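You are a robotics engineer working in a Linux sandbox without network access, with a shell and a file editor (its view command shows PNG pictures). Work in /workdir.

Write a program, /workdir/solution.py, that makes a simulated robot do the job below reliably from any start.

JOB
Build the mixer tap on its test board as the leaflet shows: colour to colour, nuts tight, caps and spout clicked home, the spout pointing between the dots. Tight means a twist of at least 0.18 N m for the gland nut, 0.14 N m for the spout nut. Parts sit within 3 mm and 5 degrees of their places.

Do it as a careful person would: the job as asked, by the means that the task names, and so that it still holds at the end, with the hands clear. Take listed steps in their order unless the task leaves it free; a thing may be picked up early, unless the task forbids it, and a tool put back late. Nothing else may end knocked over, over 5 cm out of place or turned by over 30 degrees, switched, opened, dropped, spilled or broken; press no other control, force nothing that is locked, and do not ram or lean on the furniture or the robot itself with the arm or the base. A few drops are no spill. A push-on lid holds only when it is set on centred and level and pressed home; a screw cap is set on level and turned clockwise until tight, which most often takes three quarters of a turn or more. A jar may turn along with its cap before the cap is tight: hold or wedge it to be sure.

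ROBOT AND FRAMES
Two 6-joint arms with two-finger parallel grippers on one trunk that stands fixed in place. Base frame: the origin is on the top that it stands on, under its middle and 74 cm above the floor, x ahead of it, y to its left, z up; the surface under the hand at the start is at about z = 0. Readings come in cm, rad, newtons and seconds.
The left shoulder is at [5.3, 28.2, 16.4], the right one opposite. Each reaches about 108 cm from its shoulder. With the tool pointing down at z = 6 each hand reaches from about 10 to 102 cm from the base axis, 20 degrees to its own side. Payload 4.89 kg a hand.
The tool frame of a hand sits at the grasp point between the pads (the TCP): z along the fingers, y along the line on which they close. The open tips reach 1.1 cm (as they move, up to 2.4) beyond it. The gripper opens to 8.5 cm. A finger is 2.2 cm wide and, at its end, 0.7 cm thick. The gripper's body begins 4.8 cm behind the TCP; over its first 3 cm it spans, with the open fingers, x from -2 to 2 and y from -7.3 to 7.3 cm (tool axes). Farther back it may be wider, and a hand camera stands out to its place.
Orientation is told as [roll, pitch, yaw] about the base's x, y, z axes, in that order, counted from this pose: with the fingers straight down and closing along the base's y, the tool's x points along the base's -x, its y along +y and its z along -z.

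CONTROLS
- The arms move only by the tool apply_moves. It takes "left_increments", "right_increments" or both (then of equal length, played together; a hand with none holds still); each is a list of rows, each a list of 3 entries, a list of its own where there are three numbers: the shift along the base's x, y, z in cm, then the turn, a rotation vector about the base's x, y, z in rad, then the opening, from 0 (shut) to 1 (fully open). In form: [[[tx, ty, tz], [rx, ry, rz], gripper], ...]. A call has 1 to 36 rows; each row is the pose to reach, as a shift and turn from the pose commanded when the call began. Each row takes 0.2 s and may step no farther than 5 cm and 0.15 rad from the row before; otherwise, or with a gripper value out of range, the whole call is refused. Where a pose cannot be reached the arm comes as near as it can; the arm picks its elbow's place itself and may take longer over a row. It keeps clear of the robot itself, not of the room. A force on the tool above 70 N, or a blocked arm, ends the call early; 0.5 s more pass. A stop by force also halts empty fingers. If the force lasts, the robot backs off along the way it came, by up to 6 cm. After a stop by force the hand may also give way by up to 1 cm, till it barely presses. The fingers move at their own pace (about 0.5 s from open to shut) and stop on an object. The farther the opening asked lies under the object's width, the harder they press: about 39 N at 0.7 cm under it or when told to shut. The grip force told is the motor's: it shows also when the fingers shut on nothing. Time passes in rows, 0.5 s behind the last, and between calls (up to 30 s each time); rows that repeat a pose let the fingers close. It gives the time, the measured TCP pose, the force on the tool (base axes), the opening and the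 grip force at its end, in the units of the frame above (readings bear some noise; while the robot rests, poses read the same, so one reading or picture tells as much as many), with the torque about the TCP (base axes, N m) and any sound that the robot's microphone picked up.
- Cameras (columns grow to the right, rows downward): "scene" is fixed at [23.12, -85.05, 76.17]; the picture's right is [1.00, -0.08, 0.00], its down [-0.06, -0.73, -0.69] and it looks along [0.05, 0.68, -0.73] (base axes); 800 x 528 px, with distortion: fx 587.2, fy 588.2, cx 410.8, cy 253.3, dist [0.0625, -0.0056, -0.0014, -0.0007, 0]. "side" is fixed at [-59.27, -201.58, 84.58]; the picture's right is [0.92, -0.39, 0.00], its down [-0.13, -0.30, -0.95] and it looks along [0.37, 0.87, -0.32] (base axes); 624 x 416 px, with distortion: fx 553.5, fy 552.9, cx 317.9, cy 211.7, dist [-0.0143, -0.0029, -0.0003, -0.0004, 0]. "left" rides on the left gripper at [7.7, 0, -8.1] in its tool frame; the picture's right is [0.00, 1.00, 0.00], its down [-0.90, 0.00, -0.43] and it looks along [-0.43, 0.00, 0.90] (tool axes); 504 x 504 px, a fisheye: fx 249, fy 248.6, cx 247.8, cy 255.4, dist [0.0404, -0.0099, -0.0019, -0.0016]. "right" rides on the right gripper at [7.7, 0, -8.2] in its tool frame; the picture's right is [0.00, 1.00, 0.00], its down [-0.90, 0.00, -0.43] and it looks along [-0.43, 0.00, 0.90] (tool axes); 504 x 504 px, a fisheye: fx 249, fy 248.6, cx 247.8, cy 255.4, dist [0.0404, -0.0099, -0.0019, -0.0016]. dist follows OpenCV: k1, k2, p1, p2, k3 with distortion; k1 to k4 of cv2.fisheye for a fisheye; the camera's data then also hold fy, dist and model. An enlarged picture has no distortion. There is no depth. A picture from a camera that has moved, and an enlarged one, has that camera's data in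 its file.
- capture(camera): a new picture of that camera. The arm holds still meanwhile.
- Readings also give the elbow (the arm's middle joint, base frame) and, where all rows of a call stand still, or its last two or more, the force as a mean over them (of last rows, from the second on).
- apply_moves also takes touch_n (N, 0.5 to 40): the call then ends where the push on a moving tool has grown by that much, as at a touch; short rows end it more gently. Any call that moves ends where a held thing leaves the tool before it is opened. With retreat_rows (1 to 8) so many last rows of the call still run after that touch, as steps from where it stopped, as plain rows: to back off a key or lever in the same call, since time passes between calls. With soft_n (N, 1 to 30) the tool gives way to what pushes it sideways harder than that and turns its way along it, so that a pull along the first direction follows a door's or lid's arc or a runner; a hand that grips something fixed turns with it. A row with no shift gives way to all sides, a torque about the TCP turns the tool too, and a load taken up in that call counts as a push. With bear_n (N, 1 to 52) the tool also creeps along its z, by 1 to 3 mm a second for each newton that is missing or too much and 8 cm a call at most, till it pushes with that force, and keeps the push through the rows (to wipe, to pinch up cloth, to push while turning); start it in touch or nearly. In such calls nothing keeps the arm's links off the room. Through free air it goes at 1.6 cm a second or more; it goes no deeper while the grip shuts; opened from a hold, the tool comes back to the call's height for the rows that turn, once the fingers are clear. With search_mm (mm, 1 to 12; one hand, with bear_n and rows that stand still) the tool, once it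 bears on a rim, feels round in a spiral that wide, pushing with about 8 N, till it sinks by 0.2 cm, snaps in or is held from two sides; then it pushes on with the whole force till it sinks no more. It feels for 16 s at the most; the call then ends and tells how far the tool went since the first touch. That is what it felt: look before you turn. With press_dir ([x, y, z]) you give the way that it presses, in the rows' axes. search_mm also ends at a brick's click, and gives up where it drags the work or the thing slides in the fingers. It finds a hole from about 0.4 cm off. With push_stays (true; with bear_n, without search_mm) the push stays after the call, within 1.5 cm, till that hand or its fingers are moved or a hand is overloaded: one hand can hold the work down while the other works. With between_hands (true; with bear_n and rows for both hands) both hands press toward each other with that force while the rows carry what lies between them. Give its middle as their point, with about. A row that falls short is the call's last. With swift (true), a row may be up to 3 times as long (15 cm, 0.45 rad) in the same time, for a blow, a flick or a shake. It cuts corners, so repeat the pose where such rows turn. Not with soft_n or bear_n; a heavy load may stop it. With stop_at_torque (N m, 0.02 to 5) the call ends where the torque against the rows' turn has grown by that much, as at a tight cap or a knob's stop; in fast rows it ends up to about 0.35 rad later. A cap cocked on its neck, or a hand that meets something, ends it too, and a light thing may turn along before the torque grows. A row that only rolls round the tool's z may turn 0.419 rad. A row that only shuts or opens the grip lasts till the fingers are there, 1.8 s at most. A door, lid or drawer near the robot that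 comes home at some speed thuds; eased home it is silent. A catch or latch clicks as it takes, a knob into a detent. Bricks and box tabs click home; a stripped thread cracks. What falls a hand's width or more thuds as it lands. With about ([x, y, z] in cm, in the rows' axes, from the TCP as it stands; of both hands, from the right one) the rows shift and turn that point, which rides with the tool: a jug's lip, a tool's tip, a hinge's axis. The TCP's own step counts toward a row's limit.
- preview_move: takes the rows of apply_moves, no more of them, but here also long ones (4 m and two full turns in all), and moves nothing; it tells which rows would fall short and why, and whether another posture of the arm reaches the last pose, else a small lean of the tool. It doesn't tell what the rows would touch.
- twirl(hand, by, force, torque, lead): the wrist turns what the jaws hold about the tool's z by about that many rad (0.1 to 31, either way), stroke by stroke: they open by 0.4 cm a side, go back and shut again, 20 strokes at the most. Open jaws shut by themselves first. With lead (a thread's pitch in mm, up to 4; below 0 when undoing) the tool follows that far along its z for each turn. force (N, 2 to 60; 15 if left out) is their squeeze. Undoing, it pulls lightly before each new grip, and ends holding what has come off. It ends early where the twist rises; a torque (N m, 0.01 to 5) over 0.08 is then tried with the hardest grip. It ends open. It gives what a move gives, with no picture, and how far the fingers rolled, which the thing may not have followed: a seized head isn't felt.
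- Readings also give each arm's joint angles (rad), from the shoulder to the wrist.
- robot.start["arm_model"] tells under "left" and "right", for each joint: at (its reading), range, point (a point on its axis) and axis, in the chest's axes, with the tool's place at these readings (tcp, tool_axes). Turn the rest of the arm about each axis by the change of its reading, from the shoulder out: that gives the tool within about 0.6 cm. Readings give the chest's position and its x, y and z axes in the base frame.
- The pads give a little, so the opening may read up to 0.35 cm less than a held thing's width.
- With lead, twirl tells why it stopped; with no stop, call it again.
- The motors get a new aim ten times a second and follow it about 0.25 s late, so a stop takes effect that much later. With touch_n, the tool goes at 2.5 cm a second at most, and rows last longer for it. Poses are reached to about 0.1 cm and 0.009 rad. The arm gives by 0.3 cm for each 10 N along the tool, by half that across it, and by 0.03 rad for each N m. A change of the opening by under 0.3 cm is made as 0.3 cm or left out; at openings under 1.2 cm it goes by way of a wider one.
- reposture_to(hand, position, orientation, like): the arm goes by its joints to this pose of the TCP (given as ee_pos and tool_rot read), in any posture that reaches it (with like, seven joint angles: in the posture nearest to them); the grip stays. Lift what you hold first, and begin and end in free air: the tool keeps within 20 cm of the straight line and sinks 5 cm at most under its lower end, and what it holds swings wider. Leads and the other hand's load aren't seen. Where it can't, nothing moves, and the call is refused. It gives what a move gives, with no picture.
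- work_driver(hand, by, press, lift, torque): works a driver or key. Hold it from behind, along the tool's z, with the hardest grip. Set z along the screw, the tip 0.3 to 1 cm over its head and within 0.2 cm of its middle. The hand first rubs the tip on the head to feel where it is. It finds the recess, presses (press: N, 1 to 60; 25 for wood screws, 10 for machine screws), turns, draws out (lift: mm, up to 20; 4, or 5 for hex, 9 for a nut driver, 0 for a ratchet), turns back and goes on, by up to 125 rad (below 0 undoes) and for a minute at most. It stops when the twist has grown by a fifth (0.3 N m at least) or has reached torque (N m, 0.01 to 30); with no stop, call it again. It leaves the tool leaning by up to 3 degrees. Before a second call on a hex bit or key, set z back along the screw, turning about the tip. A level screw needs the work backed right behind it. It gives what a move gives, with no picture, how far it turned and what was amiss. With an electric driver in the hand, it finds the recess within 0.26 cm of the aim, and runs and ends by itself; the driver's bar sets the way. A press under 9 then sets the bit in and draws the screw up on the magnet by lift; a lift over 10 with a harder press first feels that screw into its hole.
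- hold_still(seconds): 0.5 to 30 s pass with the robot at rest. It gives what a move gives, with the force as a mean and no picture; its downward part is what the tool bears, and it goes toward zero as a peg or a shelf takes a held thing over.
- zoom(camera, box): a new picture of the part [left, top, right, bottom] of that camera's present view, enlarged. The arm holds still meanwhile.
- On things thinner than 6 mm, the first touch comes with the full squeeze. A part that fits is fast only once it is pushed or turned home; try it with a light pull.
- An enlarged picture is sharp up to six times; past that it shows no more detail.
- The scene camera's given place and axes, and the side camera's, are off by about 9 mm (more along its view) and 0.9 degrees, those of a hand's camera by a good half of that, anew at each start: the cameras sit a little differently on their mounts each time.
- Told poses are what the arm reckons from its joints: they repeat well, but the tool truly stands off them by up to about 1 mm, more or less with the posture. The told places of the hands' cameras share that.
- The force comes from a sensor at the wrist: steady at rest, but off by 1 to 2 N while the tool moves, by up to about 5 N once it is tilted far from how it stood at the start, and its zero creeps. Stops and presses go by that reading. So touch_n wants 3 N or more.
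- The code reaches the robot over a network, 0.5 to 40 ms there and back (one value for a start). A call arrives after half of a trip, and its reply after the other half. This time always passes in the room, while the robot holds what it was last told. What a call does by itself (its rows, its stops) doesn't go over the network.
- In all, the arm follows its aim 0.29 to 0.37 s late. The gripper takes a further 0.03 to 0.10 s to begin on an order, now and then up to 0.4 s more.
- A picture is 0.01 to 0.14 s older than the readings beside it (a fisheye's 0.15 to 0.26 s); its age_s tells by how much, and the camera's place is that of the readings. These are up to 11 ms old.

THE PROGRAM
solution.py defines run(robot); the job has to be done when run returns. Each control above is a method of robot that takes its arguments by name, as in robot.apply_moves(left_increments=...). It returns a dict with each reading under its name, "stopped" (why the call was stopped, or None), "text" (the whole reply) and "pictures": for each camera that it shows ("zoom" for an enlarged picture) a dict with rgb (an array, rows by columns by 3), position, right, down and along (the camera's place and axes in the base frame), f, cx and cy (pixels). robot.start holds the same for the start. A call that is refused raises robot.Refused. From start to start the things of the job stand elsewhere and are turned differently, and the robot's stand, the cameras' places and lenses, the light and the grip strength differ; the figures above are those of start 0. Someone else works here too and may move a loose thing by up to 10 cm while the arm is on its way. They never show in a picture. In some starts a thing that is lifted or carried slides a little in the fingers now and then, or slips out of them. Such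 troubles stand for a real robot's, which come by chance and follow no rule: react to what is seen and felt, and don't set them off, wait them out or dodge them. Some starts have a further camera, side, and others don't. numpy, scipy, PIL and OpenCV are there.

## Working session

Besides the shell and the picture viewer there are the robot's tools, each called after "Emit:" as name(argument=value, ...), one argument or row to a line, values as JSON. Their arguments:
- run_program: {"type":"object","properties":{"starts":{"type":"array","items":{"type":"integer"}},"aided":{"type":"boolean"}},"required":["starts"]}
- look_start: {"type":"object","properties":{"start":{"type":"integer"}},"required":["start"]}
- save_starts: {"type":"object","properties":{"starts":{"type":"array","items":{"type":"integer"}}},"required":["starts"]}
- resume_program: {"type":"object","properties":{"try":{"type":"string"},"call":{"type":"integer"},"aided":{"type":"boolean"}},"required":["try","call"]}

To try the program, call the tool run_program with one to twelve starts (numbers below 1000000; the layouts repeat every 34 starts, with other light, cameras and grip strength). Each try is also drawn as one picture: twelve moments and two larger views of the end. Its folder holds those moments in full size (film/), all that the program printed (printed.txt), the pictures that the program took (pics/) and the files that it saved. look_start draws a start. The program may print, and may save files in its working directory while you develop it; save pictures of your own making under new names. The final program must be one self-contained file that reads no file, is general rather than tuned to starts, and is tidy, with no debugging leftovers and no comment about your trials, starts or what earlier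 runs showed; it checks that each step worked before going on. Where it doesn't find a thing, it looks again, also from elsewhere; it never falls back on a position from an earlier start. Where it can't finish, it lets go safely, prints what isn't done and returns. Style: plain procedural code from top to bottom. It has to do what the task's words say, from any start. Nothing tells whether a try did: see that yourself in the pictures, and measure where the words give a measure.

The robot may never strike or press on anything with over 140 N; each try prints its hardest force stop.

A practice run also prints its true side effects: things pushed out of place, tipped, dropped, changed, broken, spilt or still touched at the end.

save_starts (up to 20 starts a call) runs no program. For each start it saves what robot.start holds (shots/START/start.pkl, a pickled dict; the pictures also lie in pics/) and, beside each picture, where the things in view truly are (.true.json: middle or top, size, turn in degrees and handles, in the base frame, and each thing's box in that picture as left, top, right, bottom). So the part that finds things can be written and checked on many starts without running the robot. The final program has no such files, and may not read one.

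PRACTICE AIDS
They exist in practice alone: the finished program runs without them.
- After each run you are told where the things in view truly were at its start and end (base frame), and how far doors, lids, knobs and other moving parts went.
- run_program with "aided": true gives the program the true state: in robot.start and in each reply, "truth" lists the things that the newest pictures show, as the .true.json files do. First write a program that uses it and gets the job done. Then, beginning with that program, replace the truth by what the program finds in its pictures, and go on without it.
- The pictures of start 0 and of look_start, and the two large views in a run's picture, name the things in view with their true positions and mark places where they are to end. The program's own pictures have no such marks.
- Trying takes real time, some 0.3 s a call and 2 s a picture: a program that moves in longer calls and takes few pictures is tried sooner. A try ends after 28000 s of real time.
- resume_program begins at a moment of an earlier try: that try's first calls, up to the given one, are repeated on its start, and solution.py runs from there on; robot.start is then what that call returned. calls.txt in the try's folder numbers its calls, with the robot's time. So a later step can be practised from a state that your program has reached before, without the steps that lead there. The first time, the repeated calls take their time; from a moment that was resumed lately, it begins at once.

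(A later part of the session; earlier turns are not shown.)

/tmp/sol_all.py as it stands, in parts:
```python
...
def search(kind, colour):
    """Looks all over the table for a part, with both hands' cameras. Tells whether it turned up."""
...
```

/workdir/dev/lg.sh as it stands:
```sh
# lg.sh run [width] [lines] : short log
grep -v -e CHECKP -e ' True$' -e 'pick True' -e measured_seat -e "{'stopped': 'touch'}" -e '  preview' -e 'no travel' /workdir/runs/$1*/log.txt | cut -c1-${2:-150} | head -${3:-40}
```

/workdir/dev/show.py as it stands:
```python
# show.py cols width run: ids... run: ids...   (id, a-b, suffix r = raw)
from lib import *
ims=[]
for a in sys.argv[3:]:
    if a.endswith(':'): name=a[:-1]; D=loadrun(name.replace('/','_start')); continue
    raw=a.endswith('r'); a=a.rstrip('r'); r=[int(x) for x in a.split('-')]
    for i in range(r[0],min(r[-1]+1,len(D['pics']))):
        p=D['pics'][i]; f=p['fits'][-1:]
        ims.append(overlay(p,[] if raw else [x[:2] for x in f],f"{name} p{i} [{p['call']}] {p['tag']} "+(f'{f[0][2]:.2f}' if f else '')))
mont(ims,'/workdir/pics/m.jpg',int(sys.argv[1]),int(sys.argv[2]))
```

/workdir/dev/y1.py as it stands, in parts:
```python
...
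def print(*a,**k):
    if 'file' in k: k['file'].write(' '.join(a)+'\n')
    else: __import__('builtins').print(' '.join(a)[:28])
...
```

```bash
cd /workdir && sh dev/lg.sh 045 170
```

```text
[237 p-1] STEP 3 union seal -1 None
[247 p-1] choose None
[258 p0] put_back None
[258 p0] carry_over None right union seal ([15.52 -33.33 2.47] d<56.2 51.6 0.0>) ([16.84 -19.75 2.47] d<56.2 51.6 0.0>)
[262 p1] examine False [14.85 -34.61 0.00] wrose(31.5,-7.5 0.83) [31.52 -7.48 1.80] None
[271 p4] examine False [36.94 -33.60 1.00] wrose(31.5,-7.5 0.83) [31.52 -7.48 1.80] (-8.05 0.17)
[280 p7] examine False [36.62 -49.06 1.00] wrose(31.5,-7.5 0.83) [31.52 -7.48 1.80] (0.50 0.36)
[283 p8]   no travel right ([20.41 -31.38 5.84] d<56.2 -0.0 -0.0>)
[289 p10] examine False [21.87 -35.02 1.00] wrose(31.5,-7.5 0.83) [31.52 -7.48 1.80] (-6.30 0.21)
[298 p13] examine False [49.12 -34.51 1.00] wrose(31.5,-7.5 0.83) [31.52 -7.48 1.80] (3.51 0.45)
[310 p17] examine False [30.61 -13.94 1.00] wrose(31.5,-7.5 0.83) [31.52 -7.48 1.80] (-3.40 0.27)
[316 p19]   no travel right ([55.61 -16.78 5.85] d<56.2 0.0 0.0>)
[319 p20] examine False [45.83 -19.69 1.00] wrose(31.5,-7.5 0.83) [31.52 -7.48 1.80] (3.40 0.44)
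[322 p21]   no travel right ([12.19 -2.23 5.85] d<56.2 0.0 0.0>)
[328 p23] examine False [13.65 -5.88 1.00] wrose(31.5,-7.5 0.83) [31.52 -7.48 1.80] (-12.79 0.01)
[340 p27] examine False [-1.01 -6.76 1.00] wrose(31.5,-7.5 0.83) [31.52 -7.48 1.80] (-2.16 0.18)
[349 p30] examine False [2.65 -7.07 1.00] wrose(31.5,-7.5 0.83) [31.52 -7.48 1.80] (-7.40 0.16)
[358 p33] examine False [-6.93 -16.76 1.00] wrose(31.5,-7.5 0.83) [31.52 -7.48 1.80] (-4.98 0.24)
[365 p35]   no travel right ([20.68 -29.73 5.85] d<56.2 -0.0 0.0>)
[371 p37] examine False [22.14 -33.38 1.00] wrose(31.5,-7.5 0.83) [31.52 -7.48 1.80] (-5.85 0.20)
[374 p38]   no travel right ([21.33 -39.98 8.84] d<56.2 -0.0 0.0>)
[380 p40] examine False [19.75 -39.18 1.00] wrose(31.5,-7.5 0.83) [31.52 -7.48 1.80] (-6.35 0.19)
[389 p43] examine False [36.26 -53.63 1.00] wrose(31.5,-7.5 0.83) [31.52 -7.48 1.80] (4.04 0.44)
[389 p43] look_round None
[407 p50] examine False [46.09 70.61 1.00] wrose(31.5,-7.5 0.83) [31.52 -7.48 1.80] (-6.51 0.19)
[416 p53] examine False [31.53 80.81 1.00] wrose(31.5,-7.5 0.83) [31.52 -7.48 1.80] (-8.46 0.14)
[425 p56] examine False [45.97 76.18 1.00] wrose(31.5,-7.5 0.83) [31.52 -7.48 1.80] (-6.38 0.20)
[434 p59] examine False [32.10 70.48 1.00] wrose(31.5,-7.5 0.83) [31.52 -7.48 1.80] (-6.59 0.19)
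[443 p62] examine False [51.56 69.03 1.00] wrose(31.5,-7.5 0.83) [31.52 -7.48 1.80] (-0.29 0.35)
[453 p65] examine False [16.21 73.32 1.00] wrose(31.5,-7.5 0.83) [31.52 -7.48 1.80] (-8.00 0.16)
[462 p68] examine False [5.95 71.55 1.00] wrose(31.5,-7.5 0.83) [31.52 -7.48 1.80] (1.93 0.41)
[471 p71] examine False [15.33 75.34 1.00] wrose(31.5,-7.5 0.83) [31.52 -7.48 1.80] (-7.82 0.15)
[480 p74] examine False [9.24 86.91 1.00] wrose(31.5,-7.5 0.83) [31.52 -7.48 1.80] (-4.76 0.23)
[489 p77] examine False [9.58 69.95 1.00] wrose(31.5,-7.5 0.83) [31.52 -7.48 1.80] (-3.83 0.26)
[492 p78]   no travel left ([22.48 35.15 12.53] d<72.7 0.0 0.0>)
[495 p79]   no travel left ([25.83 45.89 12.53] d<72.7 0.0 0.0>)
[498 p80] examine False [20.67 35.50 1.00] wrose(31.5,-7.5 0.83) [31.52 -7.48 1.80] (-12.51 0.03)
[501 p81]   no travel left ([50.74 44.70 5.52] d<72.7 0.0 0.0>)
[507 p83] examine False [53.10 41.65 1.00] wrose(31.5,-7.5 0.83) [31.52 -7.48 1.80] (-11.75 0.04)
[516 p86] examine False [49.96 36.23 1.00] wrose(31.5,-7.5 0.83) [31.52 -7.48 1.80] (-7.07 0.17)
[519 p87]   no travel left ([34.80 51.26 5.53] d<72.7 0.0 0.0>)
[519 p87]   no travel left ([45.79 53.73 5.53] d<72.7 0.0 0.0>)
[522 p88]   no travel left ([41.01 49.33 5.53] d<72.7 0.0 0.0>)
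[522 p88]   no travel left ([37.65 49.46 5.53] d<72.7 0.0 0.0>)
[525 p89] examine False [37.16 48.22 1.00] wrose(31.5,-7.5 0.83) [31.52 -7.48 1.80] (-3.64 0.26)
[529 p90]   preview 2 row 2: the arm would meet the robot's body; short by 1.8 cm and 0.0 ra
[529 p90]   no travel left ([26.42 34.21 5.50] d<72.7 -0.0 -0.0>)
[532 p91]   no travel left ([29.76 44.96 5.51] d<72.7 -0.0 -0.0>)
[535 p92] examine False [24.60 34.57 1.00] wrose(31.5,-7.5 0.83) [31.52 -7.48 1.80] (-12.24 0.03)
[543 p94]   preview 4 row 3: the arm would meet the robot's body; short by 1.2 cm and 0.0 ra
[543 p94]   no travel left ([2.12 63.10 5.52] d<72.7 0.0 0.0>)
[546 p95] examine False [-6.51 57.60 1.00] wrose(31.5,-7.5 0.83) [31.52 -7.48 1.80] (1.46 0.39)
[555 p98] examine False [-5.52 69.09 1.00] wrose(31.5,-7.5 0.83) [31.52 -7.48 1.80] (-6.59 0.17)
[564 p101] examine False [16.67 65.91 1.00] wrose(31.5,-7.5 0.83) [31.52 -7.48 1.80] (-10.46 0.04)
[573 p104] examine False [17.02 62.76 1.00] wrose(31.5,-7.5 0.83) [31.52 -7.48 1.80] (-11.62 0.03)
[589 p111] examine False [50.67 10.88 1.00] wrose(31.5,-7.5 0.83) [31.52 -7.48 1.80] (-5.69 0.21)
[595 p113]   no travel left ([66.52 19.34 5.53] d<9.6 -0.1 -0.0>)
[595 p113]   no travel left ([70.44 29.89 5.54] d<9.6 -0.1 -0.0>)
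[598 p114] examine False [66.59 19.95 1.00] wrose(31.5,-7.5 0.83) [31.52 -7.48 1.80] (-4.11 0.13)
[607 p117] examine False [39.94 29.43 1.00] wrose(31.5,-7.5 0.83) [31.52 -7.48 1.80] (-7.96 0.15)
[616 p120] examine False [53.68 31.77 1.00] wrose(31.5,-7.5 0.83) [31.52 -7.48 1.80] (-8.14 0.15)
[625 p123] examine False [48.29 27.27 1.00] wrose(31.5,-7.5 0.83) [31.52 -7.48 1.80] (-1.10 0.33)
[634 p126] examine False [60.29 69.71 1.00] wrose(31.5,-7.5 0.83) [31.52 -7.48 1.80] (-0.44 0.36)
[637 p127]   no travel left ([42.27 38.69 18.51] d<9.6 -0.0 -0.0>)
[643 p129] examine False [40.62 35.21 1.00] wrose(31.5,-7.5 0.83) [31.52 -7.48 1.80] (-7.03 0.17)
[646 p130]   no travel left ([54.15 41.77 5.51] d<9.6 -0.0 -0.0>)
[652 p132] examine False [52.49 38.30 1.00] wrose(31.5,-7.5 0.83) [31.52 -7.48 1.80] (-5.69 0.21)
[658 p134]   no travel left ([46.95 48.49 5.52] d<9.6 -0.0 -0.0>)
[661 p135] examine False [38.13 53.70 1.00] wrose(31.5,-7.5 0.83) [31.52 -7.48 1.80] (-12.66 0.03)
[670 p138] examine False [42.05 54.28 1.00] wrose(31.5,-7.5 0.83) [31.52 -7.48 1.80] (-11.96 0.03)
[680 p141] examine False [30.87 14.04 1.00] wrose(31.5,-7.5 0.83) [31.52 -7.48 1.80] (-3.88 0.26)
[689 p144] examine False [14.95 18.40 1.00] wrose(31.5,-7.5 0.83) [31.52 -7.48 1.80] (-7.87 0.15)
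[698 p147] examine False [41.93 1.66 1.00] wrose(31.5,-7.5 0.83) [31.52 -7.48 1.80] (-6.15 0.21)
[709 p150] examine False [25.67 68.05 1.00] wrose(31.5,-7.5 0.83) [31.52 -7.48 1.80] (-3.84 0.26)
[718 p153] examine False [32.99 67.95 1.00] wrose(31.5,-7.5 0.83) [31.52 -7.48 1.80] (-5.10 0.23)
[734 p160] examine False [31.07 -13.56 1.00] wrose(31.5,-7.5 0.83) [31.52 -7.48 1.80] (-4.19 0.25)
[743 p163] examine False [41.53 -14.13 1.00] wrose(31.5,-7.5 0.83) [31.52 -7.48 1.80] (4.40 0.49)
[752 p166] examine False [42.06 -1.96 1.00] wrose(31.5,-7.5 0.83) [31.52 -7.48 1.80] (-4.34 0.26)
[761 p169] examine False [47.30 -17.57 1.00] wrose(31.5,-7.5 0.83) [31.52 -7.48 1.80] (2.90 0.43)
[770 p172] examine False [49.52 3.78 1.00] wrose(31.5,-7.5 0.83) [31.52 -7.48 1.80] (-6.29 0.19)
[779 p175] examine False [48.49 24.98 1.00] wrose(31.5,-7.5 0.83) [31.52 -7.48 1.80] (-3.82 0.27)
[788 p178] examine False [45.74 21.05 1.00] wrose(31.5,-7.5 0.83) [31.52 -7.48 1.80] (-13.00 0.02)
[797 p181] examine False [44.09 13.44 1.00] wrose(31.5,-7.5 0.83) [31.52 -7.48 1.80] (-12.48 0.02)
[806 p184] examine False [20.56 11.08 1.00] wrose(31.5,-7.5 0.83) [31.52 -7.48 1.80] (-6.80 0.18)
[809 p185]   no travel left ([7.51 -3.50 8.52] d<-29.1 -0.0 -0.0>)
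[815 p187] examine False [4.05 -5.19 1.00] wrose(31.5,-7.5 0.83) [31.52 -7.48 1.80] (-6.15 0.19)
[821 p189]   no travel left ([8.00 -2.88 18.52] d<-29.1 -0.0 -0.0>)
[824 p190] examine False [4.35 6.69 1.00] wrose(31.5,-7.5 0.83) [31.52 -7.48 1.80] (-7.29 0.16)
[833 p193] examine False [19.10 19.16 1.00] wrose(31.5,-7.5 0.83) [31.52 -7.48 1.80] (-10.61 0.04)
[842 p196] examine False [31.93 23.53 1.00] wrose(31.5,-7.5 0.83) [31.52 -7.48 1.80] (-2.27 0.30)
[845 p197]   no travel left ([41.23 41.61 12.51] d<-29.1 -0.0 -0.0>)
[851 p199] examine False [37.78 39.93 1.00] wrose(31.5,-7.5 0.83) [31.52 -7.48 1.80] (-7.39 0.16)
[858 p203]   no travel left ([19.87 -31.72 4.52] d<-62.4 0.0 0.0>)
[858 p203]   no travel left ([19.87 -31.72 7.52] d<-62.4 0.0 0.0>)
[864 p205]   no travel left ([14.11 -34.73 12.51] d<-62.4 0.1 -0.0>)
[867 p206] examine True [14.71 -34.61 0.00] useal(14.8,-34.6 0.68) [14.80 -34.61 0.00] (15.12 0.68)
[868 p206] choose (useal(14.8,-34.6 0.68) left (3.53 -0.30 0 False) ([0.00 0.00 0.00] <-150.0 0.0 0.0>))
[872 p207]   preview 23 row 23: the arm would meet the robot's body; short by 2.1 cm and 0.0 r
[872 p207]   no travel left ([10.63 -29.74 6.73] d<-157.5 -17.2 0.0>)
[879 p209] measure (([14.84 -34.61 -0.00] <9.4 0.0 0.0>) 0.54)
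[885 p210] hold_seen (([-0.05 0.00 3.07] d<-166.4 -15.4 -3.7>) 0.37) nominal ([0.13 0.00 2.83] d<-166.3 -16.7 -4.0>) g 2.23 0.60
[888 p210] put_back None
[888 p210] !! fit_part False
[892 p211]   no travel left ([13.02 -28.34 4.52] d<-157.5 0.0 0.0>)
[902 p214] examine True [15.20 -34.04 1.00] useal(14.9,-34.6 0.62) [14.86 -34.62 0.00] (11.12 0.62)
[902 p214] look_round None
[904 p214] choose (useal(14.9,-34.6 0.62) left (3.53 -0.30 0 False) ([0.00 0.00 0.00] <-165.0 0.0 0.0>))
[908 p215]   preview 22 row 22: the arm would meet the robot's body; short by 2.0 cm and 0.0 r
[908 p215]   no travel left ([10.69 -29.75 6.73] d<-157.5 -17.2 0.0>)
[915 p217] measure (([14.87 -34.60 -0.03] <2.3 0.0 0.0>) 0.52)
[919 p218] hold_seen (([-0.29 0.00 3.41] d<-159.4 -10.9 -4.1>) 0.35) nominal ([0.13 0.00 2.83] d<-158.9 -16.1 -6.1>) g 2.23 1.50
[924 p219] hold_seen (([-0.08 0.00 3.15] d<-159.0 -14.9 -5.6>) 0.45) nominal ([0.13 0.00 2.83] d<-158.9 -16.1 -6.1>) g 2.23 1.30
[924 p219] still_held True ([0.30 0.00 2.53] d<-158.4 -20.1 -7.8>)
[939 p219]  push 8.22 25 -> -0.09 9.24:6 9.21:11 9.18:17 9.18:22 8.13:5 8.13:13 8.13:5
[946 p221] measure (([31.54 -7.55 5.05] <105.0 0.0 0.0>) 0.23)
[946 p221] !! seated False
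[953 p221]  push 8.22 25 -> -0.05 8.16:5 8.17:11 8.19:2
[960 p223] measure (([31.55 -7.54 5.07] <105.0 0.0 0.0>) 0.23)
[960 p223] !! seated False
[960 p223] !! fit_part False
[973 p227] examine False [31.15 -13.70 1.00] wrose(31.5,-7.5 0.83) [31.52 -7.48 1.80] (-3.96 0.25)
[982 p230] examine False [41.55 -14.08 1.00] wrose(31.5,-7.5 0.83) [31.52 -7.48 1.80] (0.81 0.38)
[991 p233] examine False [41.33 -9.36 1.00] wrose(31.5,-7.5 0.83) [31.52 -7.48 1.80] (-8.31 0.14)
[1000 p236] examine False [41.42 -3.25 1.00] wrose(31.5,-7.5 0.83) [31.52 -7.48 1.80] (-6.52 0.18)
[1009 p239] examine False [46.21 -14.88 1.00] wrose(31.5,-7.5 0.83) [31.52 -7.48 1.80] (-5.17 0.24)
[1012 p240]   no travel left ([24.33 -38.78 4.52] d<-54.7 0.0 0.0>)
[1018 p242]   no travel left ([19.04 -42.54 8.52] d<-54.7 0.0 -0.0>)
[1021 p243] examine False [21.61 -34.78 1.00] wrose(31.5,-7.5 0.83) [31.52 -7.48 1.80] (-2.64 0.28)
[1030 p246] examine False [46.02 -19.70 1.00] wrose(31.5,-7.5 0.83) [31.52 -7.48 1.80] (-0.03 0.36)
[1036 p248]   no travel left ([9.43 -34.30 18.51] d<-54.7 0.0 0.0>)
[1039 p249] examine False [7.37 -28.62 1.00] wrose(31.5,-7.5 0.83) [31.52 -7.48 1.80] (-12.24 0.03)
[1051 p253] examine False [47.23 -18.36 1.00] wrose(31.5,-7.5 0.83) [31.52 -7.48 1.80] (0.72 0.38)
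[1060 p256] examine False [50.16 4.07 1.00] wrose(31.5,-7.5 0.83) [31.52 -7.48 1.80] (-6.83 0.17)
[1072 p260] examine False [31.78 13.38 1.00] wrose(31.5,-7.5 0.83) [31.52 -7.48 1.80] (-0.99 0.33)
[1081 p263] examine False [35.83 -12.58 1.00] wrose(31.5,-7.5 0.83) [31.52 -7.48 1.80] (-1.62 0.31)
[1090 p266] examine False [25.50 12.36 1.00] wrose(31.5,-7.5 0.83) [31.52 -7.48 1.80] (2.98 0.43)
[1102 p270] examine False [36.27 12.54 1.00] wrose(31.5,-7.5 0.83) [31.52 -7.48 1.80] (-0.10 0.36)
[1111 p273] examine False [20.15 10.48 1.00] wrose(31.5,-7.5 0.83) [31.52 -7.48 1.80] (-6.23 0.19)
[1120 p276] examine False [39.49 2.04 1.00] wrose(31.5,-7.5 0.83) [31.52 -7.48 1.80] (-5.38 0.23)
[1129 p279] examine False [16.46 18.15 1.00] wrose(31.5,-7.5 0.83) [31.52 -7.48 1.80] (-3.34 0.27)
[1135 p281]   no travel left ([7.17 -5.31 12.52] d<-54.8 0.0 0.0>)
[1135 p281]   no travel left ([2.45 -15.54 12.52] d<-54.8 0.0 0.0>)
[1138 p282]   no travel left ([1.86 -9.06 12.52] d<-54.8 0.0 0.0>)
[1141 p283] examine False [3.32 -5.35 1.00] wrose(31.5,-7.5 0.83) [31.52 -7.48 1.80] (-5.51 0.22)
[1150 p286] examine False [6.41 -17.25 1.00] wrose(31.5,-7.5 0.83) [31.52 -7.48 1.80] (-12.15 0.03)
[1153 p287]   no travel left ([11.58 -6.92 5.52] d<-54.8 0.0 0.0>)
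[1159 p289] examine False [7.73 -6.95 1.00] wrose(31.5,-7.5 0.83) [31.52 -7.48 1.80] (-12.43 0.02)
[1171 p293] examine False [17.86 -9.03 1.00] wrose(31.5,-7.5 0.83) [31.52 -7.48 1.80] (-11.66 0.02)
[1177 p295]   no travel left ([40.89 -33.02 5.52] d<-54.8 0.0 0.0>)
[1180 p296]   no travel left ([47.39 -42.21 5.52] d<-54.8 0.0 0.0>)
[1183 p297] examine False [37.03 -33.04 1.00] wrose(31.5,-7.5 0.83) [31.52 -7.48 1.80] (-5.51 0.19)
[1192 p300] examine False [50.36 -27.15 1.00] wrose(31.5,-7.5 0.83) [31.52 -7.48 1.80] (4.35 0.47)
[1201 p303] examine False [25.49 -12.02 1.00] wrose(31.5,-7.5 0.83) [31.52 -7.48 1.80] (2.21 0.41)
[1201 p303] look_round None
[1219 p310] examine False [46.06 70.73 1.00] wrose(31.5,-7.5 0.83) [31.52 -7.48 1.80] (-2.24 0.29)
[1228 p313] examine False [31.50 80.88 1.00] wrose(31.5,-7.5 0.83) [31.52 -7.48 1.80] (-3.27 0.28)
[1237 p316] examine False [45.87 76.24 1.00] wrose(31.5,-7.5 0.83) [31.52 -7.48 1.80] (-6.29 0.21)
[1246 p319] examine False [31.94 70.49 1.00] wrose(31.5,-7.5 0.83) [31.52 -7.48 1.80] (-6.71 0.19)
[1255 p322] examine False [51.44 69.09 1.00] wrose(31.5,-7.5 0.83) [31.52 -7.48 1.80] (0.17 0.36)
[1265 p325] examine False [16.09 73.36 1.00] wrose(31.5,-7.5 0.83) [31.52 -7.48 1.80] (-7.74 0.16)
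[1274 p328] examine False [6.27 70.52 1.00] wrose(31.5,-7.5 0.83) [31.52 -7.48 1.80] (-6.37 0.19)
[1283 p331] examine False [9.09 86.93 1.00] wrose(31.5,-7.5 0.83) [31.52 -7.48 1.80] (-4.11 0.25)
[1292 p334] examine False [9.59 69.98 1.00] wrose(31.5,-7.5 0.83) [31.52 -7.48 1.80] (-3.59 0.26)
[1295 p335]   no travel left ([22.42 35.33 12.53] d<72.6 -0.0 0.0>)
[1298 p336]   no travel left ([25.78 46.07 12.53] d<72.6 -0.0 0.0>)
[1301 p337] examine False [20.61 35.67 1.00] wrose(31.5,-7.5 0.83) [31.52 -7.48 1.80] (-12.42 0.03)
[1310 p340] examine False [50.05 36.24 1.00] wrose(31.5,-7.5 0.83) [31.52 -7.48 1.80] (-7.32 0.16)
[1313 p341]   no travel left ([50.63 44.66 5.51] d<72.5 -0.0 0.0>)
[1319 p343] examine False [52.98 41.61 1.00] wrose(31.5,-7.5 0.83) [31.52 -7.48 1.80] (-12.06 0.03)
[1329 p346] examine False [31.23 27.28 1.00] wrose(31.5,-7.5 0.83) [31.52 -7.48 1.80] (-2.97 0.29)
[1333 p347]   no travel left ([34.77 51.30 5.51] d<72.8 -0.0 -0.0>)
[1333 p347]   no travel left ([45.75 53.79 5.51] d<72.8 -0.0 -0.0>)
[1336 p348]   no travel left ([40.98 49.38 5.51] d<72.8 -0.0 -0.0>)
[1339 p349] examine False [37.13 48.27 1.00] wrose(31.5,-7.5 0.83) [31.52 -7.48 1.80] (-1.46 0.31)
[1347 p351]   preview 5 row 3: the arm would meet the robot's body; short by 1.8 cm and 0.0 ra
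[1347 p351]   no travel left ([2.16 63.11 5.51] d<72.7 -0.0 0.1>)
[1350 p352] examine False [-6.47 57.60 1.00] wrose(31.5,-7.5 0.83) [31.52 -7.48 1.80] (0.57 0.37)
< truncated lines 178-594 >
...t its end (1 is at the shoulder); short by 1.9 cm and
[2469 p667]   preview 26 row 24: joint 6 at its end (1 is at the shoulder); short by 2.0 cm and
[2470 p667]   preview 27 row 25: joint 6 at its end (1 is at the shoulder); short by 1.5 cm and
[2471 p667]   preview 21 row 19: joint 6 at its end (1 is at the shoulder); short by 2.1 cm and
[2472 p667]   preview 25 row 24: joint 6 at its end (1 is at the shoulder); short by 2.3 cm and
[2473 p667]   preview 27 row 25: joint 6 at its end (1 is at the shoulder); short by 1.7 cm and
[2474 p667]   preview 28 row 25: joint 6 at its end (1 is at the shoulder); short by 1.9 cm and
[2475 p667]   preview 25 row 24: joint 6 at its end (1 is at the shoulder); short by 1.4 cm and
[2476 p667]   preview 26 row 24: joint 6 at its end (1 is at the shoulder); short by 2.0 cm and
[2477 p667]   preview 27 row 25: joint 6 at its end (1 is at the shoulder); short by 1.5 cm and
[2477 p667]   no travel left ([-18.02 33.24 7.52] d<171.7 0.0 0.0>)
[2478 p667]   preview 25 row 24: joint 6 at its end (1 is at the shoulder); short by 1.6 cm and
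[2479 p667]   preview 26 row 25: joint 6 at its end (1 is at the shoulder); short by 2.3 cm and
[2480 p667]   preview 27 row 25: joint 6 at its end (1 is at the shoulder); short by 1.7 cm and
[2481 p667]   preview 21 row 19: joint 6 at its end (1 is at the shoulder); short by 2.2 cm and
[2482 p667]   preview 25 row 24: joint 6 at its end (1 is at the shoulder); short by 1.4 cm and
[2483 p667]   preview 26 row 24: joint 6 at its end (1 is at the shoulder); short by 2.0 cm and
[2484 p667]   preview 27 row 25: joint 6 at its end (1 is at the shoulder); short by 1.5 cm and
[2485 p667]   preview 22 row 20: joint 6 at its end (1 is at the shoulder); short by 2.1 cm and
[2486 p667]   preview 25 row 24: joint 6 at its end (1 is at the shoulder); short by 1.6 cm and
[2487 p667]   preview 26 row 25: joint 6 at its end (1 is at the shoulder); short by 2.3 cm and
[2488 p667]   preview 27 row 25: joint 6 at its end (1 is at the shoulder); short by 1.7 cm and
[2489 p667]   preview 21 row 19: joint 6 at its end (1 is at the shoulder); short by 2.2 cm and
[2489 p667]   no travel left ([-18.02 33.24 11.52] d<171.7 0.0 0.0>)
[2490 p667]   preview 25 row 25: joint 6 at its end (1 is at the shoulder); short by 2.5 cm and
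[2490 p667]   no travel left ([-18.02 33.24 17.52] d<171.7 0.0 0.0>)
[2491 p667]   preview 27 row 26: joint 6 at its end (1 is at the shoulder); short by 2.6 cm and
[2492 p667]   preview 21 row 20: joint 6 at its end (1 is at the shoulder); short by 3.8 cm and
[2493 p667]   preview 22 row 20: joint 6 at its end (1 is at the shoulder); short by 2.4 cm and
[2494 p667]   preview 26 row 24: joint 6 at its end (1 is at the shoulder); short by 2.2 cm and
[2495 p667]   preview 27 row 24: joint 6 at its end (1 is at the shoulder); short by 2.5 cm and
[2496 p667]   preview 22 row 20: joint 6 at its end (1 is at the shoulder); short by 2.9 cm and
[2497 p667]   preview 27 row 26: joint 6 at its end (1 is at the shoulder); short by 2.6 cm and
[2498 p667]   preview 21 row 20: joint 6 at its end (1 is at the shoulder); short by 3.8 cm and
[2499 p667]   preview 22 row 20: joint 6 at its end (1 is at the shoulder); short by 2.4 cm and
[2500 p667]   preview 26 row 24: joint 6 at its end (1 is at the shoulder); short by 2.2 cm and
[2501 p667]   preview 27 row 24: joint 6 at its end (1 is at the shoulder); short by 2.5 cm and
[2502 p667]   preview 22 row 20: joint 6 at its end (1 is at the shoulder); short by 2.9 cm and
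[2502 p667]   no travel left ([-16.58 43.14 7.52] d<171.7 0.0 0.0>)
[2503 p667]   preview 27 row 26: joint 6 at its end (1 is at the shoulder); short by 1.8 cm and
[2504 p667]   preview 28 row 27: joint 6 at its end (1 is at the shoulder); short by 2.6 cm and
[2505 p667]   preview 22 row 21: joint 6 at its end (1 is at the shoulder); short by 3.8 cm and
[2506 p667]   preview 23 row 21: joint 6 at its end (1 is at the shoulder); short by 2.4 cm and
[2507 p667]   preview 26 row 24: joint 6 at its end (1 is at the shoulder); short by 2.5 cm and
[2508 p667]   preview 27 row 25: joint 6 at its end (1 is at the shoulder); short by 2.2 cm and
[2509 p667]   preview 28 row 25: joint 6 at its end (1 is at the shoulder); short by 2.5 cm and
[2510 p667]   preview 22 row 20: joint 6 at its end (1 is at the shoulder); short by 2.9 cm and
[2511 p667]   preview 27 row 26: joint 6 at its end (1 is at the shoulder); short by 1.8 cm and
[2512 p667]   preview 28 row 27: joint 6 at its end (1 is at the shoulder); short by 2.6 cm and
[2513 p667]   preview 22 row 21: joint 6 at its end (1 is at the shoulder); short by 3.8 cm and
[2514 p667]   preview 23 row 21: joint 6 at its end (1 is at the shoulder); short by 2.4 cm and
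[2514 p667]   no travel left ([-16.58 43.14 11.52] d<171.7 0.0 0.0>)
[2515 p667]   preview 26 row 26: joint 6 at its end (1 is at the shoulder); short by 2.8 cm and
[2515 p667]   no travel left ([-16.58 43.14 17.52] d<171.7 0.0 0.0>)
[2521 p668]   no travel left ([-9.75 33.84 5.51] d<-117.4 0.0 -0.1>)
[2527 p670] examine False [-11.55 37.26 1.00] wrose(31.5,-7.5 0.83) [31.52 -7.48 1.80] (-4.52 0.24)
[2527 p670] examine False [17.76 39.43 1.00] wrose(31.5,-7.5 0.83) [31.52 -7.48 1.80] (-4.52 0.24)
[2528 p670]   preview 21 row 21: joint 6 at its end (1 is at the shoulder); short by 0.6 cm and
[2528 p670]   no travel left ([20.26 58.85 7.52] d<-117.4 0.0 0.0>)
[2529 p670]   preview 20 row 20: joint 6 at its end (1 is at the shoulder); short by 0.4 cm and
[2529 p670]   no travel left ([20.26 58.85 11.52] d<-117.4 0.0 0.0>)
[2530 p670]   preview 20 row 20: joint 6 at its end (1 is at the shoulder); short by 0.5 cm and
[2530 p670]   no travel left ([20.26 58.85 17.52] d<-117.4 0.0 0.0>)
[2534 p671]   no travel left ([14.00 54.91 18.52] d<100.7 0.0 -0.0>)
[2540 p673] examine False [17.50 53.33 1.00] wrose(31.5,-7.5 0.83) [31.52 -7.48 1.80] (-12.42 0.03)
[2543 p674]   no travel left ([8.80 57.27 18.52] d<100.7 0.0 0.0>)
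[2549 p676] examine False [12.31 55.69 1.00] wrose(31.5,-7.5 0.83) [31.52 -7.48 1.80] (-12.86 0.02)
[2565 p683] examine False [54.42 70.47 1.00] wrose(31.5,-7.5 0.83) [31.52 -7.48 1.80] (-2.47 0.29)
[2574 p686] examine False [40.47 70.25 1.00] wrose(31.5,-7.5 0.83) [31.52 -7.48 1.80] (-3.45 0.27)
[2583 p689] examine False [54.56 87.85 1.00] wrose(31.5,-7.5 0.83) [31.52 -7.48 1.80] (-3.98 0.25)
[2592 p692] examine False [53.75 77.55 1.00] wrose(31.5,-7.5 0.83) [31.52 -7.48 1.80] (-6.55 0.20)
[2601 p695] examine False [53.94 80.91 1.00] wrose(31.5,-7.5 0.83) [31.52 -7.48 1.80] (-6.38 0.20)
[2610 p698] examine False [18.10 79.74 1.00] wrose(31.5,-7.5 0.83) [31.52 -7.48 1.80] (-7.86 0.15)
[2619 p701] examine False [24.63 78.26 1.00] wrose(31.5,-7.5 0.83) [31.52 -7.48 1.80] (-4.50 0.24)
[2628 p704] examine False [40.37 77.99 1.00] wrose(31.5,-7.5 0.83) [31.52 -7.48 1.80] (-6.30 0.19)
[2637 p707] examine False [39.81 85.83 1.00] wrose(31.5,-7.5 0.83) [31.52 -7.48 1.80] (-5.14 0.23)
[2640 p708]   no travel left ([39.38 48.95 5.50] d<57.3 0.0 0.0>)
[2640 p708]   no travel left ([50.63 48.42 5.50] d<57.3 0.0 0.0>)
[2643 p709]   no travel left ([44.85 45.44 5.50] d<57.3 0.0 0.0>)
[2643 p709]   no travel left ([41.65 46.46 5.50] d<57.3 0.0 0.0>)
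[2643 p709]   no travel left ([38.66 52.23 5.51] d<57.3 0.0 0.0>)
[2643 p709]   no travel left ([51.65 51.63 5.50] d<57.3 0.0 0.0>)
[2643 p709]   no travel left ([48.14 46.16 5.50] d<57.3 0.0 0.0>)
[2643 p709] examine False [40.85 45.40 1.00] wrose(31.5,-7.5 0.83) [31.52 -7.48 1.80] (-0.59 0.32)
[2652 p712] examine False [18.61 70.16 1.00] wrose(31.5,-7.5 0.83) [31.52 -7.48 1.80] (-4.19 0.25)
[2661 p715] examine False [17.54 85.37 1.00] wrose(31.5,-7.5 0.83) [31.52 -7.48 1.80] (-5.90 0.21)
[2668 p719] examine False [79.60 36.36 1.00] wrose(31.5,-7.5 0.83) [31.52 -7.48 1.80] (-5.90 0.21)
[2668 p719] examine False [76.69 30.49 1.00] wrose(31.5,-7.5 0.83) [31.52 -7.48 1.80] (-5.90 0.21)
[2674 p721]   no travel left ([71.37 36.57 5.51] d<23.0 -0.0 0.0>)
[2674 p721]   no travel left ([72.74 47.74 5.52] d<23.0 -0.0 0.0>)
[2674 p721]   no travel left ([75.29 41.76 5.52] d<23.0 -0.0 0.0>)
[2677 p722] examine False [61.58 39.57 1.00] wrose(31.5,-7.5 0.83) [31.52 -7.48 1.80] (-12.74 0.01)
[2683 p724]   no travel left ([72.08 41.73 5.52] d<23.1 -0.0 0.0>)
[2683 p724]   no travel left ([73.43 52.91 5.53] d<23.1 -0.0 0.0>)
[2686 p725] examine False [75.16 50.20 1.00] wrose(31.5,-7.5 0.83) [31.52 -7.48 1.80] (-1.28 0.02)
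[2695 p728] examine False [67.19 41.58 1.00] wrose(31.5,-7.5 0.83) [31.52 -7.48 1.80] (-4.02 0.01)
[2704 p731] examine False [50.30 73.24 1.00] wrose(31.5,-7.5 0.83) [31.52 -7.48 1.80] (-4.89 0.23)
[2710 p733]   no travel left ([72.37 82.22 5.51] d<22.8 -0.0 0.0>)
[2710 p733]   no travel left ([73.79 93.39 5.51] d<22.8 -0.0 0.0>)
[2713 p734] examine False [65.36 86.43 1.00] wrose(31.5,-7.5 0.83) [31.52 -7.48 1.80] (-2.14 0.07)
[2722 p737] examine False [66.73 69.81 1.00] wrose(31.5,-7.5 0.83) [31.52 -7.48 1.80] (-4.82 0.11)
[2728 p739]   no travel left ([71.03 69.23 5.51] d<22.7 -0.0 0.0>)
[2728 p739]   no travel left ([72.46 80.40 5.52] d<22.7 -0.0 0.0>)
[2728 p739]   no travel left ([74.97 74.40 5.51] d<22.7 -0.0 0.0>)
[2731 p740] examine False [64.03 73.45 1.00] wrose(31.5,-7.5 0.83) [31.52 -7.48 1.80] (-6.01 0.11)
[2742 p743] examine False [55.77 38.58 1.00] wrose(31.5,-7.5 0.83) [31.52 -7.48 1.80] (-8.44 0.13)
[2751 p746] examine False [40.14 43.99 1.00] wrose(31.5,-7.5 0.83) [31.52 -7.48 1.80] (-4.67 0.23)
[2760 p749] examine False [28.08 73.28 1.00] wrose(31.5,-7.5 0.83) [31.52 -7.48 1.80] (-3.26 0.27)
[2769 p752] examine False [34.13 72.69 1.00] wrose(31.5,-7.5 0.83) [31.52 -7.48 1.80] (-4.68 0.23)
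[2778 p755] examine False [42.26 44.58 1.00] wrose(31.5,-7.5 0.83) [31.52 -7.48 1.80] (-2.57 0.29)
[2787 p758] examine False [41.88 68.24 1.00] wrose(31.5,-7.5 0.83) [31.52 -7.48 1.80] (-5.65 0.21)
[2799 p764]   no travel left ([48.65 46.01 12.52] d<28.8 0.0 0.0>)
[2802 p765] examine False [38.62 48.03 1.00] wrose(31.5,-7.5 0.83) [31.52 -7.48 1.80] (-4.04 0.25)
[2811 p768] examine False [26.73 67.89 1.00] wrose(31.5,-7.5 0.83) [31.52 -7.48 1.80] (-5.40 0.22)
[2817 p770]   no travel left ([52.21 48.03 5.52] d<28.9 -0.0 -0.0>)
[2820 p771] examine False [42.18 50.02 1.00] wrose(31.5,-7.5 0.83) [31.52 -7.48 1.80] (-12.20 0.01)
[2829 p774] examine False [50.04 50.05 1.00] wrose(31.5,-7.5 0.83) [31.52 -7.48 1.80] (-12.62 0.03)
[2832 p775]   no travel left ([16.63 23.68 5.52] d<28.9 -0.0 -0.0>)
[2838 p777] examine False [16.23 19.86 1.00] wrose(31.5,-7.5 0.83) [31.52 -7.48 1.80] (-12.38 0.03)
[2841 p778]   no travel left ([15.30 26.79 12.52] d<28.9 -0.1 -0.0>)
[2847 p780] examine False [14.23 28.30 1.00] wrose(31.5,-7.5 0.83) [31.52 -7.48 1.80] (-12.46 0.03)
[2850 p781]   no travel left ([21.08 55.66 5.53] d<28.8 0.0 0.1>)
[2856 p783] examine False [20.66 51.83 1.00] wrose(31.5,-7.5 0.83) [31.52 -7.48 1.80] (-12.05 0.04)
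[2859 p784]   no travel left ([22.00 52.94 5.52] d<28.8 0.0 0.0>)
[2859 p784]   no travel left ([31.63 47.11 5.51] d<28.8 0.0 0.0>)
[2862 p785]   no travel left ([25.13 47.25 5.51] d<28.8 0.0 0.0>)
[2865 p786] examine False [21.59 49.12 1.00] wrose(31.5,-7.5 0.83) [31.52 -7.48 1.80] (-11.87 0.04)
[2874 p789] examine False [19.27 57.31 1.00] wrose(31.5,-7.5 0.83) [31.52 -7.48 1.80] (-12.26 0.02)
[2874 p789] examine False [17.71 43.07 1.00] wrose(31.5,-7.5 0.83) [31.52 -7.48 1.80] (-12.26 0.02)
[2881 p793] examine False [74.82 17.60 1.00] wrose(31.5,-7.5 0.83) [31.52 -7.48 1.80] (-12.26 0.02)
[2881 p793] examine False [70.66 19.49 1.00] wrose(31.5,-7.5 0.83) [31.52 -7.48 1.80] (-12.26 0.02)
[2887 p795]   no travel left ([65.75 21.74 5.54] d<-5.8 -0.0 -0.0>)
[2887 p795]   no travel left ([72.34 30.88 5.53] d<-5.8 -0.0 -0.0>)
[2890 p796] examine False [66.00 22.31 1.00] wrose(31.5,-7.5 0.83) [31.52 -7.48 1.80] (-3.41 0.00)
[2906 p803] examine False [14.65 20.07 1.00] wrose(31.5,-7.5 0.83) [31.52 -7.48 1.80] (-3.84 0.25)
[2915 p806] examine False [8.78 -4.00 1.00] wrose(31.5,-7.5 0.83) [31.52 -7.48 1.80] (-10.98 0.06)
[2924 p809] examine False [11.58 12.43 1.00] wrose(31.5,-7.5 0.83) [31.52 -7.48 1.80] (-11.05 0.08)
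[2927 p810]   no travel left ([-4.75 27.89 12.52] d<-34.4 0.0 0.0>)
[2930 p811]   no travel left ([4.54 21.54 12.52] d<-34.4 0.0 0.0>)
[2930 p811]   no travel left ([1.73 27.40 12.52] d<-34.4 0.0 0.0>)
[2933 p812] examine False [-3.87 29.53 1.00] wrose(31.5,-7.5 0.83) [31.52 -7.48 1.80] (-12.15 0.03)
[2939 p814]   no travel left ([-17.09 -0.38 8.52] d<-34.4 0.0 0.0>)
[2939 p814]   no travel left ([-6.94 4.48 8.52] d<-34.4 0.0 0.0>)
[2939 p814]   no travel left ([-10.61 -0.88 8.52] d<-34.4 0.0 0.0>)
[2939 p814]   no travel left ([-7.56 7.79 8.52] d<-34.4 0.0 0.0>)
[2939 p814]   no travel left ([-8.06 1.31 8.52] d<-34.4 0.0 0.0>)
[2939 p814]   no travel left ([-13.92 -1.50 8.52] d<-34.4 0.0 0.0>)
[2939 p814]   no travel left ([-19.28 2.17 8.52] d<-34.4 0.0 0.0>)
[2939 p814] examine False [-19.84 9.48 1.00] wrose(31.5,-7.5 0.83) [31.52 -7.48 1.80] (-2.38 0.27)
[2942 p815]   no travel left ([-3.03 26.62 12.51] d<-34.4 0.0 0.0>)
[2948 p817] examine False [-6.62 25.26 1.00] wrose(31.5,-7.5 0.83) [31.52 -7.48 1.80] (-5.39 0.22)
[2954 p819]   no travel left ([-2.83 4.76 8.53] d<-34.4 0.0 0.0>)
[2957 p820] examine False [-6.75 9.35 1.00] wrose(31.5,-7.5 0.83) [31.52 -7.48 1.80] (-2.46 0.30)
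[2960 p821]   no travel left ([12.52 27.07 12.52] d<-34.4 0.0 0.0>)
[2966 p823] examine False [8.92 25.71 1.00] wrose(31.5,-7.5 0.83) [31.52 -7.48 1.80] (-9.12 0.12)
[2969 p824]   no travel left ([9.01 27.26 18.51] d<-34.4 0.0 0.0>)
[2975 p826] examine False [5.40 25.90 1.00] wrose(31.5,-7.5 0.83) [31.52 -7.48 1.80] (-6.70 0.18)
[2991 p833] examine False [49.16 -8.70 1.00] wrose(31.5,-7.5 0.83) [31.52 -7.48 1.80] (-12.41 0.02)
[3000 p836] examine False [53.51 -10.19 1.00] wrose(31.5,-7.5 0.83) [31.52 -7.48 1.80] (-10.93 0.08)
[3009 p839] examine False [52.35 -15.63 1.00] wrose(31.5,-7.5 0.83) [31.52 -7.48 1.80] (-11.92 0.04)
[3018 p842] examine False [32.94 -13.28 1.00] wrose(31.5,-7.5 0.83) [31.52 -7.48 1.80] (-3.97 0.25)
[3024 p844]   no travel left ([19.90 -40.01 12.51] d<-45.6 0.0 0.0>)
[3027 p845] examine False [19.13 -29.79 1.00] wrose(31.5,-7.5 0.83) [31.52 -7.48 1.80] (-12.26 0.02)
[3027 p845]   no travel left ([10.21 -5.81 38.00] d<-68.8 0.0 0.0>)
[3027 p845]   no travel right ([-0.39 -69.26 38.00] d<-131.8 0.0 0.0>)
[3027 p845]   no travel right ([43.30 -75.29 38.00] d<-57.3 0.0 0.0>)
[3027 p845]   no travel right ([63.19 -51.63 38.00] d<-22.9 0.0 0.0>)
[3027 p845]   no travel right ([34.00 -42.03 38.00] d<-28.6 0.0 0.0>)
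[3027 p845]   no travel right ([62.85 -22.83 38.00] d<5.7 0.0 0.0>)
[3027 p845]   no travel right ([22.42 -14.53 38.00] d<34.4 0.0 0.0>)
[3027 p845]   no travel right ([47.09 19.54 38.00] d<45.8 0.0 0.0>)
[3027 p845]   no travel right ([10.21 5.81 38.00] d<68.8 0.0 0.0>)
[3027 p845] !! search False
[3027 p845] !! FAILED union seal -1 None
```

```bash
cd /workdir && cat > dev/lg.sh <<'E'
# lg.sh run [width] [lines] : short log
grep -v -e CHECKP -e ' True$' -e 'pick True' -e measured_seat -e "{'stopped': 'touch'}" -e '  preview' -e 'no travel' /workdir/runs/$1*/log.txt | cut -c1-${2:-150} | head -${3:-40}
E
cd dev && python show.py 4 1300 045: 0 1 210 218 219 220 221r 2r
```

```text
(no output)
```

View /workdir/pics/m.jpg

```text
read_image /workdir/pics/m.jpg failed: ret.returncode=1, ret.stderr=b'convert: the picture is 5200x2600 pixels; each side may be at most 4096\n'
```

View /workdir/start0/pics/000_scene.png

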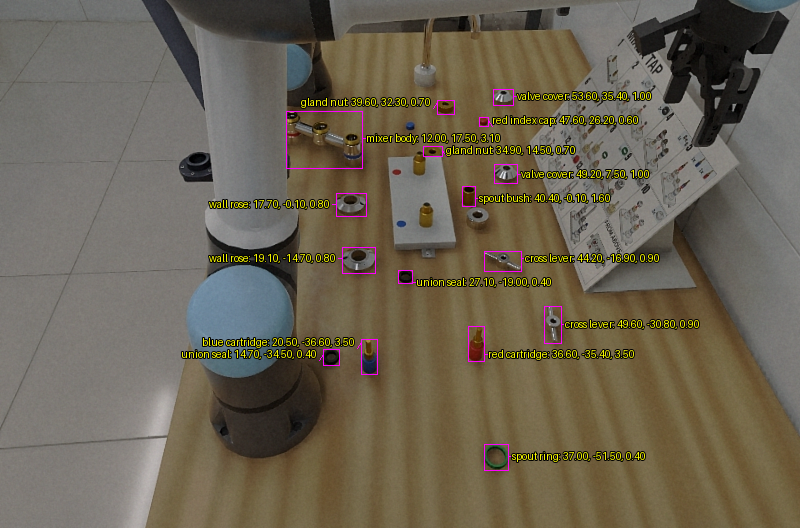

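```bash
cd /workdir/dev && python show.py 4 320 045: 0 1 210 218 219 220 221 2r 44r 45r 46r 47r
```

```text
(no output)
```

View /workdir/pics/m.jpg

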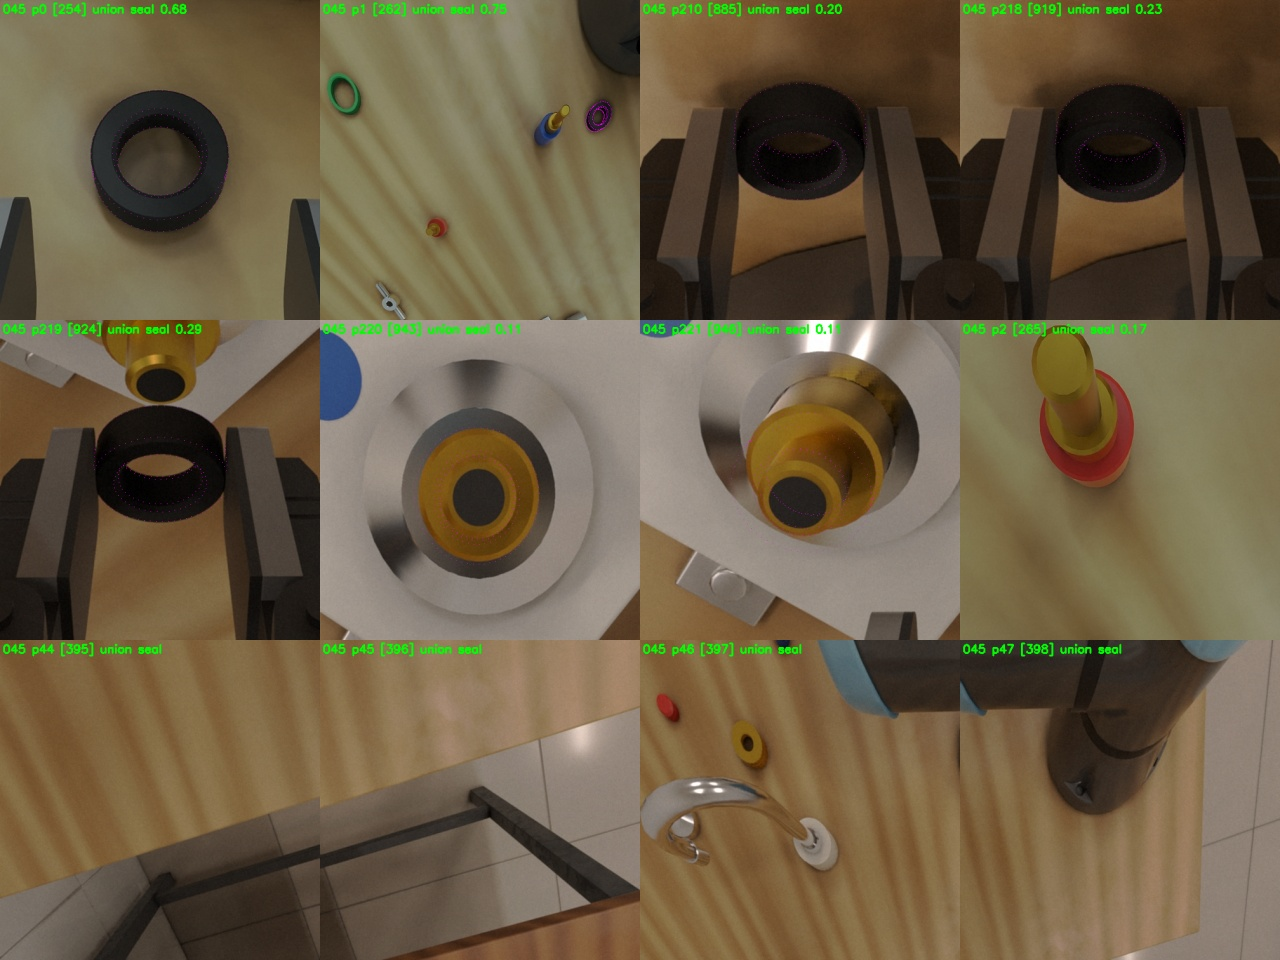

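```bash
cd /workdir && python - <<'E'
import re,glob,collections,numpy as np
sw=collections.defaultdict(list); gf=[]
for f in sorted(glob.glob('runs/04[1-5]*/log.txt')):
    kind=None; prev=None
    for l in open(f):
        if ' STEP ' in l: kind=' '.join(l.split()[4:6])
        if ' pick ' in l and 'True' not in l: prev=None
        m=re.search(r'hold_seen \(\(\[(.*?)\] d?<(.*?)>\) ([-\d.]+)\).* g ([\d.]+) ([-\d.]+)',l)
        if m:
            a=np.array(m[2].split(),float)
            if kind=='union seal': gf.append(f"{m[3]}/{m[4]}/{float(m[5]):.1f}")
            if prev is not None: sw[kind].append(round(float(np.hypot(*(a-prev)[1:])),1)); prev=None
            else: prev=a
        if 'put_back' in l: prev=None
for k,v in sw.items(): print(k,sorted(v)[-6:],len(v))
print(*gf)
E
```

```text
wall rose [0.3, 0.3, 0.4, 2.5, 2.8, 4.4] 25
union seal [0.5, 0.7, 0.8, 0.8, 2.7, 4.3] 26
mixer body [0.3, 0.5, 0.6, 1.3, 2.0, 2.1] 10
cartridge 1 [0.5, 0.6, 0.6, 0.6, 0.9, 1.2] 10
cartridge -1 [0.3, 0.4, 0.4, 0.5, 0.6, 0.8] 10
gland nut [0.2, 0.2, 0.4, 0.4, 0.4, 0.8] 20
spout bush [0.2, 0.3, 0.3, 0.3, 0.7, 1.7] 10
spout ring [0.6, 0.6, 1.5, 1.6, 1.6, 4.4] 9
spout nut [0.1, 0.1, 0.1, 0.1, 0.2, 0.3] 6
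valve cover [0.1, 0.1, 0.1, 0.2, 0.2, 0.3] 10
cross lever [1.1, 1.1, 1.1, 1.3, 1.7, 2.4] 13
index cap [0.5, 0.5, 0.5, 0.6, 0.6, 0.8] 8
spout 0 [0.4, 0.5, 1.2, 1.3] 4
0.36/2.23/0.8 0.42/2.23/1.6 0.36/2.21/1.1 0.42/2.21/1.1 0.40/2.25/1.3 0.52/2.25/1.5 0.30/2.21/1.2 0.41/2.24/1.6 0.35/2.24/1.1 0.41/2.24/1.2 0.38/2.21/2.0 0.44/2.21/1.1 0.37/2.24/1.2 0.40/2.24/1.3 0.36/2.21/1.4 0.42/2.21/1.4 0.38/2.24/0.8 0.43/2.24/0.9 0.35/2.20/0.9 0.37/2.20/0.9 0.37/2.24/1.5 0.41/2.24/1.1 0.36/2.24/0.1 0.55/2.29/1.4 0.36/2.20/1.2 0.46/2.20/1.1 0.21/2.20/0.9 0.31/2.24/1.5 0.41/2.24/1.2 0.24/2.24/0.9 0.28/2.24/0.9 0.39/2.24/1.2 0.34/2.24/0.9 0.40/2.24/0.4 0.40/2.24/0.7 0.41/2.20/0.8 0.40/2.22/1.2 0.13/2.18/0.2 0.45/2.22/0.9 0.52/2.22/1.6 0.36/2.24/1.3 0.42/2.24/0.9 0.34/2.20/1.1 0.36/2.20/0.8 0.34/2.23/1.6 0.55/2.23/1.2 0.29/2.23/1.2 0.43/2.23/1.6 0.40/2.22/1.4 0.55/2.22/1.3 0.52/2.26/1.4 0.53/2.26/1.0 0.37/2.23/0.6 0.35/2.23/1.5 0.45/2.23/1.3
```

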